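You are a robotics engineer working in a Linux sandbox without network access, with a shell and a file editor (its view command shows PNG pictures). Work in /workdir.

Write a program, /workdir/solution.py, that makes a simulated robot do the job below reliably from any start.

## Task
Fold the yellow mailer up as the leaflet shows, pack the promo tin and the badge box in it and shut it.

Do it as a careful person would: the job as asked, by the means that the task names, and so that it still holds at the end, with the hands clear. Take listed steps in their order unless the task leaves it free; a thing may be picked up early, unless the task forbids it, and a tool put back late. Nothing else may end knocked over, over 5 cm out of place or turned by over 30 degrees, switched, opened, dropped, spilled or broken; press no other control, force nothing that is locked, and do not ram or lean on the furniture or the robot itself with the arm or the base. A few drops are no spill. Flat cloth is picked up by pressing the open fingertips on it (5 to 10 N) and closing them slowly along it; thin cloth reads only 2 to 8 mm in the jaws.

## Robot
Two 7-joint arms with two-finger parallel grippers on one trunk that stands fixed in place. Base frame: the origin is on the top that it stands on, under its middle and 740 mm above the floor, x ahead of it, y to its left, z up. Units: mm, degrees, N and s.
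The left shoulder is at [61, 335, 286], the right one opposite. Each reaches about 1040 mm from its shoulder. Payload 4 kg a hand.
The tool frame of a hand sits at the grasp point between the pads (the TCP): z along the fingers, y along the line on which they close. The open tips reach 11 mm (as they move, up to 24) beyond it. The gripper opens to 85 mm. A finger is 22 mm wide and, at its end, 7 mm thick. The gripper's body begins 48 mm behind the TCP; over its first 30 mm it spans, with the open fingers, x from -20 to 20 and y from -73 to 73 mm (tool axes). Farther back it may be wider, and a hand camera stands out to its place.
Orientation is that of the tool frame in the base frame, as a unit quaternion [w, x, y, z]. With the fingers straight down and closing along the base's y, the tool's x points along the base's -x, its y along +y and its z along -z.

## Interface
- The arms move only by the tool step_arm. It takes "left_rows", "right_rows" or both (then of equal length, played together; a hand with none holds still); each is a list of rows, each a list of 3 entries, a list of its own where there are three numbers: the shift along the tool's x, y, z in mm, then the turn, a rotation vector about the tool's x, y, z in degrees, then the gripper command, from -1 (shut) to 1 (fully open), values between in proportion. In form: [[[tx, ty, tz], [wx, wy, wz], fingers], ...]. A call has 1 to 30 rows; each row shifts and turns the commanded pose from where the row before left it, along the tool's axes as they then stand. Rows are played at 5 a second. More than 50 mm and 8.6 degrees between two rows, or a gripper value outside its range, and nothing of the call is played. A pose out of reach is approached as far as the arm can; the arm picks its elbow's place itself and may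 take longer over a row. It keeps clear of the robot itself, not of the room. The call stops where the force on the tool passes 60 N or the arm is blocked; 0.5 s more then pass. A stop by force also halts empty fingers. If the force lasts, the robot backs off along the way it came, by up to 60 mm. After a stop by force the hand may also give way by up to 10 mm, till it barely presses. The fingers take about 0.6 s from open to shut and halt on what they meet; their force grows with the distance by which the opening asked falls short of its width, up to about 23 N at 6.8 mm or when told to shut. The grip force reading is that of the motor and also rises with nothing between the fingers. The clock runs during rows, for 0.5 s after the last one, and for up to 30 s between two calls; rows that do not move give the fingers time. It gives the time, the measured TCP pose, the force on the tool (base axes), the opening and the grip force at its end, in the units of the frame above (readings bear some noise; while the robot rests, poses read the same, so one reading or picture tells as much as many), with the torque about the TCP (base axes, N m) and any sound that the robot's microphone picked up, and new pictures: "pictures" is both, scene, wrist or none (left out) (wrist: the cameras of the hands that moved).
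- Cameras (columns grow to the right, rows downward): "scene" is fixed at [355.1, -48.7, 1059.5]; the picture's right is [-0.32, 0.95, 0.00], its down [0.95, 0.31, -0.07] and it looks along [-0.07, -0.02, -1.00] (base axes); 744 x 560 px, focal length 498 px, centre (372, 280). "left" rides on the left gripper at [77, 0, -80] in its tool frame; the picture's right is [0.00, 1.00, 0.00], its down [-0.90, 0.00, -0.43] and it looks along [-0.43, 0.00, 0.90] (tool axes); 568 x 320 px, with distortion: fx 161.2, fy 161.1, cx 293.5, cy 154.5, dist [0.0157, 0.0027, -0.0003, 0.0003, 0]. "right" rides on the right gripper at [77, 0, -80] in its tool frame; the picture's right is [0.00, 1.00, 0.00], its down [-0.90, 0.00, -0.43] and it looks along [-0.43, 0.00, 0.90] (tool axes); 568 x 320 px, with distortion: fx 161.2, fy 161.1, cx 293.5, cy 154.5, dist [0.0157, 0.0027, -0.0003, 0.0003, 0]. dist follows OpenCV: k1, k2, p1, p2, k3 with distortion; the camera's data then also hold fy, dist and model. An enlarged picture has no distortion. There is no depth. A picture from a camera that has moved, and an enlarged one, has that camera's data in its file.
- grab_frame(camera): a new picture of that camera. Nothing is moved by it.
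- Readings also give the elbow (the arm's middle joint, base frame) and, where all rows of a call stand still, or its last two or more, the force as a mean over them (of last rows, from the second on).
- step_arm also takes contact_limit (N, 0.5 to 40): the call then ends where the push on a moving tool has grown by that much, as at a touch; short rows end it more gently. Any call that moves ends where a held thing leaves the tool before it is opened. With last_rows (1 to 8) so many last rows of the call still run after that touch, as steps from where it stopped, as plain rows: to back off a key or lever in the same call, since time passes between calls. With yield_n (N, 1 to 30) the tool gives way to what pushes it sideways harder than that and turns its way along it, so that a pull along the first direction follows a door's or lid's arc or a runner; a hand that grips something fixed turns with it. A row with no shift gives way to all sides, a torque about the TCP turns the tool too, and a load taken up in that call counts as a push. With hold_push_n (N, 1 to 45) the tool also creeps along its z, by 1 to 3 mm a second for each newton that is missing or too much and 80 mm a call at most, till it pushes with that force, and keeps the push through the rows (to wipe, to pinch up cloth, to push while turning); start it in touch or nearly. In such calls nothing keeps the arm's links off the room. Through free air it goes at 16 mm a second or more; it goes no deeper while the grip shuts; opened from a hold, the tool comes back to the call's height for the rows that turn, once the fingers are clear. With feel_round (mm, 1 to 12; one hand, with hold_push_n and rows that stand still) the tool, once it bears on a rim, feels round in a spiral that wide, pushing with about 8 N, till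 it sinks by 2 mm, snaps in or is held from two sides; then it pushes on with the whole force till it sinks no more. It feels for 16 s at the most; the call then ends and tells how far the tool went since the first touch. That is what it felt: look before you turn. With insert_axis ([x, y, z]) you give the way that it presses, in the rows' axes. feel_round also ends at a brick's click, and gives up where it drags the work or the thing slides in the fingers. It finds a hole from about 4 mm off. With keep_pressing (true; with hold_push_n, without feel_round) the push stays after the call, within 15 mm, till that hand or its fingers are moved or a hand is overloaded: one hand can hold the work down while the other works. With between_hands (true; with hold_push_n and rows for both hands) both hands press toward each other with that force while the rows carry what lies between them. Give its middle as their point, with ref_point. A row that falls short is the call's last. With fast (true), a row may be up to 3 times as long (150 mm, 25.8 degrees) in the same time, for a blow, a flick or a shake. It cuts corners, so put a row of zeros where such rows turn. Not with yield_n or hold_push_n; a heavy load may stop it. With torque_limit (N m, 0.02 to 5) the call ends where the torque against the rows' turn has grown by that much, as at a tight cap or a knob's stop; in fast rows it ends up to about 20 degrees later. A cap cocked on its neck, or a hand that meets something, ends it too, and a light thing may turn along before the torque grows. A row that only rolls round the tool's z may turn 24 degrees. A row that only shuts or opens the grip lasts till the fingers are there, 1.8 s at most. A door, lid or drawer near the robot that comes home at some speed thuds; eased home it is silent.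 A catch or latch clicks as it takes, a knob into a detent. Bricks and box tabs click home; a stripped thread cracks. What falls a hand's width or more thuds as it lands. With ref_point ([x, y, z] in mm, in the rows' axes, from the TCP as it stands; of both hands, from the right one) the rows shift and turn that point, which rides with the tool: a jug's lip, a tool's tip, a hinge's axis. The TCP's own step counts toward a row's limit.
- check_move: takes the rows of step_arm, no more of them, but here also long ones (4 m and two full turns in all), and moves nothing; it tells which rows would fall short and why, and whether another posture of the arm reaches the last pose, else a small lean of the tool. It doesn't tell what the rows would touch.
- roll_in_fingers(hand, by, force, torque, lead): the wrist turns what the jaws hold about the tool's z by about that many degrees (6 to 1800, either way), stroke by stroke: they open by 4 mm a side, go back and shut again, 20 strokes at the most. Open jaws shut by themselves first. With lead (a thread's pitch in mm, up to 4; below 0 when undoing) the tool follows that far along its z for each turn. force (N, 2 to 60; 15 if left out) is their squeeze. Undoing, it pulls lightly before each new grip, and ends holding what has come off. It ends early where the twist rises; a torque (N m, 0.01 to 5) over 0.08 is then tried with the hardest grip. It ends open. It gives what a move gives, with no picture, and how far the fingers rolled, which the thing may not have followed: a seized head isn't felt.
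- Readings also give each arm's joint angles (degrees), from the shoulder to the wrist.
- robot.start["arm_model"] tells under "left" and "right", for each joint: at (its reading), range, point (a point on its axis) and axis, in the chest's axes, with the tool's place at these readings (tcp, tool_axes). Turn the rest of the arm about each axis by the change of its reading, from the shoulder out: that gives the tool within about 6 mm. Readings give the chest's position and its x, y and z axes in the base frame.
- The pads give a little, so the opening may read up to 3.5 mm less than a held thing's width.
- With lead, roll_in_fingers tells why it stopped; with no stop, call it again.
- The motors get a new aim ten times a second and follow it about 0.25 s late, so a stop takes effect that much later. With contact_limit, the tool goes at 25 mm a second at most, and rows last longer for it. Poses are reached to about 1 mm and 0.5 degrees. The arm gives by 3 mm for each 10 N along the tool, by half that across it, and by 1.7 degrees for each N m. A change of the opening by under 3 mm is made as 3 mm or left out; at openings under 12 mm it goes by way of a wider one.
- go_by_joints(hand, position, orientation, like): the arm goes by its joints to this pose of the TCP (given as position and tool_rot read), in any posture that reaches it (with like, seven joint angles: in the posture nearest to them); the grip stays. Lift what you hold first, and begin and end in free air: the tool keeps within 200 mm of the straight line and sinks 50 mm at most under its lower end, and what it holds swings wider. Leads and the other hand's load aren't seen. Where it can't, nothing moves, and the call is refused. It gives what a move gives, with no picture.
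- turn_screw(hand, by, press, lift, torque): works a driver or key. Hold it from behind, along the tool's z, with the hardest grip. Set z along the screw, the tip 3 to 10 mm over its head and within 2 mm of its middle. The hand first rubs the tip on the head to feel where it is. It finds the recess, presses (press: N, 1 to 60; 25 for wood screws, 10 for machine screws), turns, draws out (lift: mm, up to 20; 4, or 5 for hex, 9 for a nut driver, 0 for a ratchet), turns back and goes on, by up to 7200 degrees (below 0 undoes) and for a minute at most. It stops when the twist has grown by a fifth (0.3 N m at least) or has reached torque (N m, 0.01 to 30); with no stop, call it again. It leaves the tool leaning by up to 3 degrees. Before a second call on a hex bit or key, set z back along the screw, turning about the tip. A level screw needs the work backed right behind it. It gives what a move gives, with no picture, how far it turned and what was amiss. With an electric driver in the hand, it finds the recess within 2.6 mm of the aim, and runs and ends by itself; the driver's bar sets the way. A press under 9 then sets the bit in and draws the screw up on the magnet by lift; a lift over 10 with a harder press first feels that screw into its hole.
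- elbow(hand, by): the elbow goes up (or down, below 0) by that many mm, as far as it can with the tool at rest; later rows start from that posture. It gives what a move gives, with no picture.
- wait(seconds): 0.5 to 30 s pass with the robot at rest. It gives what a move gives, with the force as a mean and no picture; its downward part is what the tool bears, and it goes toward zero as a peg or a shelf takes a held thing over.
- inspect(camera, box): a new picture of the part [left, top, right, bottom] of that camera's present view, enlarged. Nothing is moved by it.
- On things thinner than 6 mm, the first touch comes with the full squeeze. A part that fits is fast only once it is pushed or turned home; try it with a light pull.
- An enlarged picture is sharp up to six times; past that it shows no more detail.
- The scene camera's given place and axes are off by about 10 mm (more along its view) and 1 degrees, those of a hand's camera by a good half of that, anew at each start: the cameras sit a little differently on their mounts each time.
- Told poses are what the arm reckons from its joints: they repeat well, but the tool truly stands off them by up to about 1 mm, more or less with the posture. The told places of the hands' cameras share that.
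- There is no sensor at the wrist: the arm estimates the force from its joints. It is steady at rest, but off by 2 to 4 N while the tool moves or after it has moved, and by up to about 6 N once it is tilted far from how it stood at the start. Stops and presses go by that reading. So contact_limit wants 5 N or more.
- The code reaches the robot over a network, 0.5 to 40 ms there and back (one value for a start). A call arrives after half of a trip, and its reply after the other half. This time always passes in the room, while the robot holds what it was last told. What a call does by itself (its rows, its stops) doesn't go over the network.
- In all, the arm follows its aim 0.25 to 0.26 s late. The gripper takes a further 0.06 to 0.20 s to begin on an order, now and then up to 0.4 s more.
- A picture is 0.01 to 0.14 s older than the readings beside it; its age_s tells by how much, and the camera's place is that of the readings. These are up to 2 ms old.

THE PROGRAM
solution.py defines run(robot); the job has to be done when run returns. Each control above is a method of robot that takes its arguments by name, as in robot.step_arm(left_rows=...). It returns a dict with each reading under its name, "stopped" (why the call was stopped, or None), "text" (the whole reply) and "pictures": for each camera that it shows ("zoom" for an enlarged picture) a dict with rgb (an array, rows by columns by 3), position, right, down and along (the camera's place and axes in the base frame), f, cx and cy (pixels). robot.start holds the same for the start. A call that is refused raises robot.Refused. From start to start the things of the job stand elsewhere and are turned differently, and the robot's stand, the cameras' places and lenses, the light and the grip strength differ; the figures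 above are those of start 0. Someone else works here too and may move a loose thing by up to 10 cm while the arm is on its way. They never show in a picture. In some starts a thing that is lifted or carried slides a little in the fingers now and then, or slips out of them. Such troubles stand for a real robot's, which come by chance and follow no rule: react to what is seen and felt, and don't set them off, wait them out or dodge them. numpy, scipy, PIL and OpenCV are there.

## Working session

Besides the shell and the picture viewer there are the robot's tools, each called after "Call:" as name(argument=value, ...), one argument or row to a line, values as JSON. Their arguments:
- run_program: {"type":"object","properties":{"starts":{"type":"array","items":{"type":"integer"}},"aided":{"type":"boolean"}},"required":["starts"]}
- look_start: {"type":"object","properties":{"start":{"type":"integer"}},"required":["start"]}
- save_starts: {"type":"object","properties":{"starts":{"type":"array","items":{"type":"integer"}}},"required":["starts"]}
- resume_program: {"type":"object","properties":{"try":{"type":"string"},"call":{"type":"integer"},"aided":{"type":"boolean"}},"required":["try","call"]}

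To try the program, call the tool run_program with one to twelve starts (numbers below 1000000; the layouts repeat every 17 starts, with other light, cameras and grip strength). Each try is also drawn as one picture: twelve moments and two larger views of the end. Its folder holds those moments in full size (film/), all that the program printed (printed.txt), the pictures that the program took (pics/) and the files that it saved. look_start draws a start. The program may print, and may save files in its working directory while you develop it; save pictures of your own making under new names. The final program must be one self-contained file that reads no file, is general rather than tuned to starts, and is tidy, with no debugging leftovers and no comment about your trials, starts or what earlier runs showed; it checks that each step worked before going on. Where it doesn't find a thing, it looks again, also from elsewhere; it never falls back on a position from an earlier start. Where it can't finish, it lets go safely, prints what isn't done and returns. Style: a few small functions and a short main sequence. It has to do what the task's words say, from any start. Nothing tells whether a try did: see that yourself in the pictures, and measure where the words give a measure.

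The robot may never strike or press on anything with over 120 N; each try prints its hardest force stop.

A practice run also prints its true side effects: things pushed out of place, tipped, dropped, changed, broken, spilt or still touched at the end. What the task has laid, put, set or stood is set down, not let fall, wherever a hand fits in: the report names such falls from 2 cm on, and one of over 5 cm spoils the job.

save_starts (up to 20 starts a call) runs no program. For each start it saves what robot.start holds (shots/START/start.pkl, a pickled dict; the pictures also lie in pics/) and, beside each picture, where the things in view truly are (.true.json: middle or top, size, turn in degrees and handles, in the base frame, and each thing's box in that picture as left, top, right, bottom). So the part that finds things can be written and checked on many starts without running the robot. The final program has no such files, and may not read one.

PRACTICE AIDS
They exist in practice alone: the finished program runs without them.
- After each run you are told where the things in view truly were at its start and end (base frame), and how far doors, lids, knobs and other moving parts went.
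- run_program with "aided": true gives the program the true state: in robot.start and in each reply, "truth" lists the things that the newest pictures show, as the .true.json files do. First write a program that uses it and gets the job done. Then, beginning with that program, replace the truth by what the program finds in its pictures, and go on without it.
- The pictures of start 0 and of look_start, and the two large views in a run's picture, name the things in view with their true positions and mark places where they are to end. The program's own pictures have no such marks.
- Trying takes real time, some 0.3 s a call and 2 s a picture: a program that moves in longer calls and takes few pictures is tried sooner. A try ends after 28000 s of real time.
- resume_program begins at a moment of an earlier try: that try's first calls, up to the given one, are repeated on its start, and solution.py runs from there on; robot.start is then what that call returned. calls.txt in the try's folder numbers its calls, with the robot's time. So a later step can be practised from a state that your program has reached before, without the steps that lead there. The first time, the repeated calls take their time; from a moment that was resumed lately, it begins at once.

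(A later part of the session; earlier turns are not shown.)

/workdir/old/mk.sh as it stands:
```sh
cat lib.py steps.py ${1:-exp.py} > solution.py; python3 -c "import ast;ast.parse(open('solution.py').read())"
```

Call:
resume_program(
  try="070_start113",
  call=196,
  aided=true,
)

```text
start 113: the program ran to its end; ended at 614 s after 103 calls; force stops 0; side effects: none; picture: runs/079_start113/film.png
truly, at the start (base frame, mm): yellow mailer middle [212.0, -87.0, 2.0], turned 120.0 degrees; promo tin middle [250.0, 265.0, 10.0], turned 152.0 degrees; yellow mailer inside top [209.0, -89.0, 3.0], turned 120.0 degrees; badge box middle [204.0, -335.0, 10.0], turned -37.0 degrees; yellow mailer front wall middle [291.0, -42.0, 2.0], turned to 0.0 degrees (shut 90.0, open 0.0); yellow mailer left inner wall middle [309.0, -255.0, 2.0], turned to 0.0 degrees (shut 90.0, open 0.0); yellow mailer left front ear middle [348.0, -143.0, 2.0], turned to -0.0 degrees (shut 90.0, open 0.0); yellow mailer right front ear middle [232.0, 58.0, 2.0], turned to -0.0 degrees (shut 90.0, open 0.0); yellow mailer left wall top middle [292.0, -226.0, 2.0], turned to 0.0 degrees (shut 90.0, open 0.0)
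truly, at the end (base frame, mm): yellow mailer middle [262.0, -65.0, 2.0], turned -89.0 degrees; promo tin middle [250.0, 265.0, 10.0], turned 152.0 degrees; yellow mailer inside top [266.0, -65.0, 3.0], turned -89.0 degrees; badge box middle [204.0, -335.0, 10.0], turned -37.0 degrees; yellow mailer right lid wing middle [325.0, -169.0, 123.0], turned to -0.4 degrees (shut 90.0, open 0.0); yellow mailer left lid wing middle [321.0, 42.0, 123.0], turned to -1.2 degrees (shut 90.0, open 0.0); yellow mailer left wall top middle [260.0, 25.0, 64.0], turned to 93.0 degrees (shut 90.0, open 0.0); yellow mailer right wall top middle [263.0, -155.0, 64.0], turned to 93.0 degrees (shut 90.0, open 0.0); yellow mailer tuck flap middle [325.0, -64.0, 207.0], turned to 0.5 degrees (shut 90.0, open 0.0); yellow mailer left outer wall middle [260.0, 29.0, 33.0], turned to 89.6 degrees (shut 90.0, open 0.0); yellow mailer right outer wall middle [264.0, -158.0, 33.0], turned to 89.6 degrees (shut 90.0, open 0.0); yellow mailer left back ear middle [293.0, 26.0, 32.0], turned to 89.5 degrees (shut 90.0, open 0.0); yellow mailer right back ear middle [297.0, -154.0, 32.0], turned to 89.5 degrees (shut 90.0, open 0.0); yellow mailer left inner wall middle [260.0, 22.0, 33.0], turned to 86.4 degrees (shut 90.0, open 0.0); yellow mailer right inner wall middle [263.0, -151.0, 33.0], turned to 86.3 degrees (shut 90.0, open 0.0); yellow mailer left front ear middle [227.0, 25.0, 32.0], turned to 89.5 degrees (shut 90.0, open 0.0)
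truly, parts that move: yellow mailer front wall turns from 90 (shut) to 0 (open) degrees: 0 at the start, 0 to 92.3 on the way, 90.4 at the end; yellow mailer left inner wall turns from 90 (shut) to 0 (open) degrees: 0 at the start, 0 to 109.3 on the way, 86.4 at the end; yellow mailer left front ear turns from 90 (shut) to 0 (open) degrees: -0 at the start, -0 to 90.7 on the way, 89.5 at the end; yellow mailer right front ear turns from 90 (shut) to 0 (open) degrees: -0 at the start, -0 to 90 on the way, 89.5 at the end; yellow mailer left wall top turns from 90 (shut) to 0 (open) degrees: 0 at the start, 0 to 94.1 on the way, 93 at the end; yellow mailer right lid wing turns from 90 (shut) to 0 (open) degrees: -0.4 at the start, -0.4 to -0.4 on the way, -0.4 at the end; yellow mailer right inner wall turns from 90 (shut) to 0 (open) degrees: 64.4 at the start, 64 to 114.8 on the way, 86.3 at the end; yellow mailer left lid wing turns from 90 (shut) to 0 (open) degrees: -1.4 at the start, -1.4 to -1.2 on the way, -1.2 at the end
```

```bash
cd /workdir && ls && cat runs/079_start113/log.txt | cut -c1-220 | tail -120
```

```text
blank.npy
br.py
brief.sh
ex.sh
exp.py
geo.py
hand.py
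iss.sh
kin.py
last.sh
lib.py
log.txt
mk.sh
mkexp.sh
mkst.py
mo.py
mont.py
old
ov.py
pics
rect.py
replay.py
runs
sheet.py
shots
slips.py
solution.py
src
start0
steps.py
steps_v1.py
top.py
vt.py
vt10.py
vt11.py
vt2.py
vt3.py
vt4.py
vt5.py
vt6.py
vt7.py
vt8.py
vt9.py
#0 start L[-20.0 220.0 199.7] F[-0.5 -0.0 -2.3]   lbe=83 lfe=83 liw=26 low=44 rbe=82 rfe=88 riw=64 row=49 M[29,2,2|-2|0] M[29,2,2|-2|0] 
== #1 shot0 mailer q0.94 err[0.1 -2.3 -0.1] lbe83 rbe83 lfe85 rfe94/88 liw21 riw58/64 low52/44 row49 rwt30/39 bw45 fw57 lid-0
== #1 shot0 mailer q0.95 err[0.0 -2.1 -0.1] lbe83 rbe83 lfe86 rfe94/88 liw21 riw59/64 low52/44 row49 rwt28/39 bw45 fw57 lid-0
CHECKPOINT 1 lock_side
#2 hold+7 L[-1.9 45.3 7.3] F[-1.1 -0.4 -1.2]    bw=46 fw=57 M[-0,-2,2|0|0] 
#6 hold+8 L[-0.8 45.2 2.5] F[0.7 2.5 24.8]   bear True M[-0,-2,2|0|0] 
== #7 shot1 mailer q0.95 err[-0.1 -2.3 -0.1] lbe83 rbe83 lfe86 rfe95/88 liw21 riw58/64 low52/44 row50 rwt24 bw45 fw57 lid-1
#9 brace_walls+4 R[79.0 49.7 25.4] F[1.8 -1.1 1.8] w64.0 (24)   rwt=39 
#10 brace_walls+5 R[58.0 50.6 31.4] F[4.2 -0.6 5.0] w3.6 (25)   fw=92 lfe=88 M[-1,-1,2|0|0] 
#11 brace_walls+13 L[0.8 48.9 129.6] F[-2.3 -0.1 -1.6] (8)   M[-2,-2,2|0|0] 
#13 brace_walls+14 L[-56.3 96.1 74.9] F[-1.2 -0.5 0.4] w18.0 (5)   M[-3,-2,2|0|0] 
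#18 brace_walls+16 L[-61.1 96.2 66.7] F[-3.7 1.7 11.8] w18.8   bear True bw=40 M[-3,-2,2|0|0] 
#19 brace_walls+19 L[-9.5 87.1 54.8] F[-0.6 1.7 3.0] w18.0    lbe=95 M[-3,-2,2|0|0] 
#20 brace_walls+21 L[-4.9 87.0 51.6] F[-4.6 0.9 6.4] w18.0 (6)   rbe=87 M[-3,-2,2|0|0] 
#21 brace_walls+22 L[-4.8 86.8 51.1] F[-3.0 1.4 17.5] w18.0 (6)  bear True M[-3,-2,2|0|0] 
#22 brace_walls+24 R[57.8 49.5 168.7] F[0.7 0.3 -2.2] w24.0 (17)   bw=91 M[-3,-1,2|0|0] 
#24 park+5 R[-21.3 219.2 198.8] F[-0.0 -0.1 0.8] (15) E[1.3 0.8 -0.9 -0.1 0.1 0.2]  M[-3,-1,2|0|0] 
#25 brace_walls+29 L[-4.3 86.7 50.5] F[-3.6 0.8 12.4] w18.4    M[-3,-1,2|0|0] 
#26 brace_walls+29 L[-4.4 86.7 50.6] F[-3.9 0.4 9.6] w18.0    M[-3,-1,2|0|0] 
#27 brace_walls+29 L[-4.5 86.7 50.7] F[-4.2 0.1 6.9] w18.0    M[-3,-1,2|0|0] 
#28 brace_walls+29 L[-4.5 86.9 50.9] F[-3.9 0.0 4.3] w18.0    M[-3,-1,2|0|0] 
#29 brace_walls+29 L[-4.2 87.1 51.5] F[-4.2 -0.3 5.9] w18.0    M[-3,-1,2|0|0] 
#30 brace_walls+29 L[-4.4 87.5 52.1] F[-2.4 0.4 4.8] w18.0    bw=88 M[-3,-1,2|0|0] 
#31 brace_walls+29 L[-3.9 87.7 52.6] F[-3.4 1.6 4.9] w18.0    M[-3,-1,2|0|0] 
== #32 shot2 mailer q0.90 err[-1.8 -4.0 1.2] lbe85/95 rbe83 lfe88 rfe94/88 liw21 riw63 low54/44 row51 rwt25 bw81 fw95 lid5/-1
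#33 roll_side+10 R[6.3 151.4 85.3] F[0.0 -3.7 2.3] w85.2 (5)   rbe=82 M[-3,-1,2|0|0] 
#34 roll_side+11 R[6.8 136.6 57.3] F[0.3 -3.1 0.2] w85.2 (5)   M[-3,-1,2|0|0] 
#35 roll_side+11 R[6.8 64.5 56.4] F[0.3 -1.8 -0.2] w85.2 (5)   rbe=87 row=72 M[-3,-1,2|0|0] 
#36 roll_side+11 R[6.6 66.8 58.9] F[-1.7 -1.9 -1.6] w73.6 (5)   row=80 M[-3,-2,3|0|1] 
#37 roll_side+11 R[7.0 70.2 59.7] F[-1.4 -1.8 -0.9] w64.0 (6)   M[-2,-2,4|0|1] 
#38 roll_side+11 R[6.7 72.0 55.8] F[-0.0 -2.0 -0.7] w55.2 (6)   lbe=98 M[-2,-2,5|0|2] 
#39 roll_side+11 R[7.6 72.8 47.6] F[1.3 -1.2 0.8] w49.6 (6)   riw=71 row=83 rwt=44 M[-2,-2,2|0|0] 
#40 roll_side+11 R[7.4 73.4 39.5] F[2.2 0.7 0.0] w49.6 (6)   fw=90 riw=78 rwt=48 M[-2,-2,2|0|0] 
#41 roll_side+11 R[7.7 73.2 30.2] F[1.0 -0.8 1.7] w46.8 (6)   riw=86 M[-2,-2,2|0|0] 
#42 roll_side+11 R[7.6 75.3 21.4] F[-0.6 -3.0 -0.5] w46.8 (6)   riw=91 row=87 rwt=53 M[-2,-2,2|0|0] 
#43 roll_side+11 R[8.3 90.3 14.5] F[-0.7 -2.7 -0.4] w10.8 (6)   rbe=90 riw=115 row=90 rwt=65 M[-2,-1,2|0|0] 
#44 roll_side+12 R[7.8 91.7 14.4] F[0.2 1.4 0.8] w9.2 (6)   lbe=93 M[-2,1,2|0|0] 
#46 seat_tabs+3 R[7.7 91.4 13.6] F[0.9 4.0 31.9] w9.6 (6)  bear True riw=112 rwt=68 M[-2,1,2|0|0] 
#51 seat_tabs+6 L[-2.4 85.7 50.6] F[-0.6 0.9 14.1] w18.4 (29)  bear True riw=104 rwt=76 M[-2,1,2|0|0] 
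#53 seat_tabs+7 R[7.1 91.2 7.4] F[0.9 2.6 32.9] w9.2 (14)  bear False M[-2,1,2|0|0] 
#54 seat_tabs+8 R[7.0 91.2 7.4] F[1.8 -2.3 6.2] w9.2 (14)   M[-2,1,2|0|0] 
#55 seat_tabs+9 R[7.8 75.2 90.2] F[-0.6 -0.6 -0.9] w50.4 (13)   M[-2,1,2|0|0] 
#56 seat_tabs+11 R[6.8 90.7 70.4] F[-0.3 0.3 0.4] (13)   M[-3,1,2|0|0] 
   ! t535.7  heard: click, click
#59 seat_tabs+12 R[6.3 89.7 65.3] F[-0.1 1.8 34.1] (12)  bear True riw=89 rwt=92 M[-3,1,2|0|0] 
#60 release+3 L[-2.7 87.4 150.1] F[-1.6 1.3 -2.2] (34)   M[-3,1,2|0|0] J[110, 19, 68, 126, -33, 41, -112]
#62 park+5 L[-19.3 219.5 200.0] F[-1.8 0.5 -3.9] (33) E[-0.7 -0.5 0.4 0.2 -0.1 0.3]  M[-3,1,2|0|0] 
#63 release+3 R[6.9 90.3 108.3] F[1.8 0.3 -0.3]    M[-3,1,2|0|0] 
#64 park+5 R[-18.9 221.2 199.5] F[-2.1 1.3 -0.8]  E[-1.0 -1.2 -0.2 -0.3 0.1 -0.0]  lbe=85 M[-3,1,2|0|0] 
== #65 shot3 mailer q0.89 err[-2.0 -2.3 0.6] lbe87 rbe85 lfe88 rfe93 liw20/26 riw90 low56/44 row86 rwt90 bw86 fw92 lid4
CHECKPOINT 65 lock_side
#66 hold+7 R[5.5 89.1 70.8] F[-1.3 -1.6 0.8]    M[-2,-2,2|-1|0] 
#69 hold+8 R[5.0 88.1 65.2] F[-1.1 1.0 34.6]   bear True M[-2,-2,2|-1|0] 
== #70 shot4 mailer q0.70 err[-0.5 -0.4 0.5] lbe88 lfe91 liw25 low54 lid-3
== #70 shot4 mailer q0.70 err[-0.5 -0.4 0.5] lbe88 lfe91 liw25 low54 lid-3
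== #70 shot4 mailer q0.32 err[65.1 -11.6 38.5] lbe88 lfe88 liw35/26 low59 lid11/-1
#71 crease_top+4 L[7.4 164.6 58.1] F[-1.5 0.3 0.2] (35)   liw=35 lwt=4 
#72 crease_top+5 L[7.0 77.7 71.0] F[-0.2 2.8 5.3] (35)   lbe=90 liw=53 low=90 lwt=40 
#73 crease_top+6 L[7.0 76.2 74.5] F[-0.4 1.6 -3.1] (36)   liw=34 lwt=47 
#74 crease_top+7 L[7.8 180.7 89.5] F[-0.3 0.1 -2.5] (36)   liw=27 low=49 lwt=34 
#75 roll_side+10 L[7.7 208.6 62.7] F[-0.3 1.4 -3.0] w70.4 (35)    
#76 roll_side+11 L[6.8 181.2 68.0] F[-0.1 0.5 -1.6] w70.4 (35)    
#77 roll_side+11 L[7.2 151.8 81.1] F[-2.1 0.9 -2.1] w70.4 (36)   lbe=86 low=54 
#78 roll_side+11 L[6.3 123.1 82.8] F[-0.5 1.2 -0.1] w73.2 (36)   low=68 lwt=38 
#79 roll_side+11 L[5.9 95.9 75.6] F[-1.0 0.6 0.3] w73.2 (36)   liw=31 low=79 lwt=43 
#80 roll_side+11 L[6.4 82.3 61.9] F[-1.1 0.7 -0.2] w76.4 (35)   lbe=89 liw=35 low=85 lwt=48 
#81 roll_side+11 L[6.3 77.9 49.6] F[-0.5 1.0 0.7] w76.4 (35)   liw=40 lwt=55 
#82 roll_side+11 L[6.2 70.0 47.0] F[-0.7 2.6 1.2] w62.4 (35)   liw=43 low=89 lwt=59 
#83 roll_side+11 L[7.2 69.1 39.3] F[-1.7 0.2 2.1] w57.6 (35)   liw=48 lwt=66 
#84 roll_side+11 L[6.8 70.8 31.4] F[-0.7 0.3 0.9] w52.0 (35)   liw=51 lwt=74 M[-1,-1,2|-0|0] 
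#85 roll_side+11 L[7.2 87.8 17.4] F[-0.5 -3.1 2.6] w16.8 (35)   liw=97 M[-1,-1,2|-0|0] 
#86 roll_side+12 L[7.4 91.3 17.6] F[-2.3 2.3 4.7] w9.6 (35)   liw=109 lwt=71 M[-1,-1,2|-0|0] 
   ! t592.9  heard: click, click
#91 seat_tabs+3 L[7.1 91.2 9.0] F[-2.6 4.9 29.8] w9.6 (35)  bear False liw=99 lwt=82 M[-1,-1,2|-0|0] 
#92 seat_tabs+8 L[7.2 91.3 8.9] F[-0.3 1.0 2.3] w9.6 (35)   M[-1,-1,2|-0|0] 
#93 seat_tabs+9 L[7.7 74.2 91.8] F[-0.1 0.7 -2.4] w50.4 (35)   M[-1,-1,2|-0|0] 
#94 seat_tabs+11 L[6.2 89.3 71.5] F[0.1 1.0 -0.1] (35)   M[-1,-1,2|-0|0] 
#98 seat_tabs+12 L[5.9 88.5 65.4] F[1.7 3.1 32.8] (35)  bear True liw=86 lwt=94 M[-1,-1,2|-0|0] 
#99 release+3 R[5.5 89.1 108.9] F[1.4 -0.8 -1.9] (33)    
#100 park+5 R[-20.5 220.5 200.1] F[0.5 0.3 -1.2] (33) E[0.5 -0.5 0.4 -0.2 -0.0 -0.3]   
#101 release+3 L[5.7 89.1 109.3] F[-2.0 0.0 -3.6]    M[-1,-1,2|-0|0] 
#102 park+5 L[-19.3 220.4 199.5] F[-1.1 -0.7 -2.4]  E[-0.7 0.3 -0.2 0.1 -0.2 0.1]  M[-1,-1,2|-0|0] 
== #103 shot5 mailer q0.82 err[-0.8 -1.0 0.5] lbe87 lfe88 liw90 low89 lwt90 lid-3
```

```bash
cd /workdir && cat mk.sh && wc -l src/*.py
```

```text
# sh mk.sh [final | exp file]
S="src/a_arms.py src/b_see.py src/b_look.py src/b_plan.py src/c_steps.py src/d_job.py"
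if [ "$1" = final ]; then cat $S > solution.py; else cat $S src/z_dev.py $1 > solution.py; fi; python3 -c "import ast;ast.parse(open('solution.py').read())"
  266 src/a_arms.py
  146 src/b_look.py
   36 src/b_plan.py
  248 src/b_see.py
  379 src/c_steps.py
  225 src/d_job.py
   14 src/exp.py
  102 src/z_dev.py
 1416 total
```

```bash
cd /workdir && sh mk.sh final && awk 'length>120' solution.py | wc -l && grep -n -E "open\(|pickle|truth|log\(|CHECKPOINT|TODO|run [0-9]|start [0-9]" solution.py; python3 -m pyflakes solution.py 2>&1 | head; mkdir -p old/v080 && cp src/*.py old/v080/ && cp solution.py old/v080/solution_final.py; wc -l solution.py; diff old/v068/solution_final.py solution.py
```

```text
0
python3.13: No module named pyflakes
1300 solution.py
523a524
>     'ears': ([(-2.5, 88, 150), (-2.5, 88, 75)], 90, (5, 10), 12),
819a821
>     hand.spot = 'ears'
838,839c840,841
< def roll_side(hand):
<     """Roll the inner wall in with one finger, pinch it to the outer wall, and draw its tabs down into the slots."""
---
> def roll_side(hand, bent_over):
>     """Roll the inner wall in with one finger and pinch it to the outer wall."""
842,846c844,851
<     hand.go(at(178, 82, 70, 20, 4), step=12)
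<     hand.go(*[at(*point) for point in (
<         (150, 88, 70, 20), (120, 98, 70, 16), (90, 100, 72, 14), (62, 93, 74, 14), (48, 81, 76, 15), (43, 69, 76, 15),
<         (41, 60, 62, 14), (41, 48, 57, 8), (45, 36, 52, 3), (51, 25, 46, 0), (59, 18, 38, 0), (66, 16, 30, 0),
<         (74, 16, 21, 0), (80, 16, 15, 0), (85, 16, 10, 0))], step=6)
---
>     way = [(178, 82, 70, 20), (150, 88, 70, 20), (120, 98, 70, 16), (90, 100, 72, 14), (62, 93, 74, 14),
>            (48, 81, 76, 15), (43, 69, 76, 15), (41, 60, 62, 14), (41, 48, 57, 8), (45, 36, 52, 3)]
>     if bent_over:  # the finger would pass over it, so the other finger stands the outer wall up
>         way = [(130, 125, 85, 45), (115, 97, 85, 45), (42, 97, 85, 45), (46, 92, 73, 45), (51, 87, 63, 45),
>                (49, 74, 55, 30), (48, 58, 50, 14), (48, 46, 49, 6), (49, 35, 47, 3)]
>     way += [(51, 25, 46, 0), (59, 18, 38, 0), (66, 16, 30, 0), (74, 16, 21, 0), (80, 16, 15, 0), (85, 16, 10, 0)]
>     hand.go(at(*way[0], 4), step=12)
>     hand.go(*[at(*point) for point in way[1:]], step=6)
847a853,860
>     if hand.read('width') > 13:
>         hand.go(at(45, 36, 85, 0, 5), at(45, 70, 85, 15), at(60, 110, 85, 15), step=8)
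>         raise Trouble('the inner wall did not roll in')
> 
> 
> def seat_tabs(hand, braced):
>     """Draw the pinched wall's tabs down into the slots, then press on its top till both have clicked."""
>     bot, clicks = hand.bot, hand.bot.clicks + 2
848a862,865
>     if bot.clicks < clicks:
>         if braced:  # the ear of a wall that leans out is in the way
>             bot.other(hand).press(8)
>         hand.bear(-Z, 46 - hand.read('wrist_force')[2], most=6)
851,854d867
< 
< 
< def seat_tabs(hand, clicks):
<     """Press on the wall's top, and over each tab as long as fewer than `clicks` have been heard."""
859c872
<         if hand.bot.clicks >= clicks:
---
>         if bot.clicks >= clicks:
860a874
>     raise Trouble('the tabs did not click into their slots')
1157a1172,1179
> def check_braced(hand):
>     mailer, last = hand.bot.mailer, hand.bot.mailer.pose.copy()
>     if look(hand, {'back wall': 88, 'front wall': 88, 'lid': -1}) < 7:
>         mailer.pose = last  # it is measured better with the walls down
>     if min(mailer.shape['back wall'], mailer.shape['front wall']) < 75:
>         raise Trouble('the front and back walls do not stand up')
> 
> 
1160c1182
<     bot, other = hand.bot, hand.bot.other(hand)
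---
>     bot, mailer, other = hand.bot, hand.bot.mailer, hand.bot.other(hand)
1163a1186
>     expected = {wall: mailer.shape[wall] for wall in walls}
1167c1190,1191
<         if bot.mailer.shape[outer] < 32:
---
>         bent_over = mailer.shape[inner] > 45
>         if mailer.shape[outer] < 32 and not bent_over:
1171,1179c1195,1202
<             look(hand, {'back wall': 88, 'front wall': 88, 'lid': -1})
<             if min(bot.mailer.shape['back wall'], bot.mailer.shape['front wall']) < 75:
<                 raise Trouble('the front and back walls do not stand up')
<         clicks = bot.clicks + 2
<         crease_top(hand)
<         roll_side(hand)
<         seat_tabs(hand, clicks)
<         other.spot = None
<         park(other)
---
>             check_braced(hand)
>         if not bent_over:
>             crease_top(hand)
>         expected.update({top: 40, inner: 62})  # as they spring back if the tabs miss
>         roll_side(hand, bent_over)
>         seat_tabs(hand, first)
>         expected.update(dict.fromkeys(walls, 90))
>         release(other)
1182,1186c1205,1209
<     def check():
<         look(hand, dict.fromkeys(walls, 90))
<         return min(bot.mailer.shape[outer], bot.mailer.shape[inner]) > 72
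<     insist(bot, act, check)
<     bot.mailer.fix(walls + ears)
---
>     def is_locked():
>         look(hand, expected)
>         return min(expected[inner], mailer.shape[inner], mailer.shape[outer]) > 72
>     insist(bot, act, is_locked)
>     mailer.fix(walls + ears)
```

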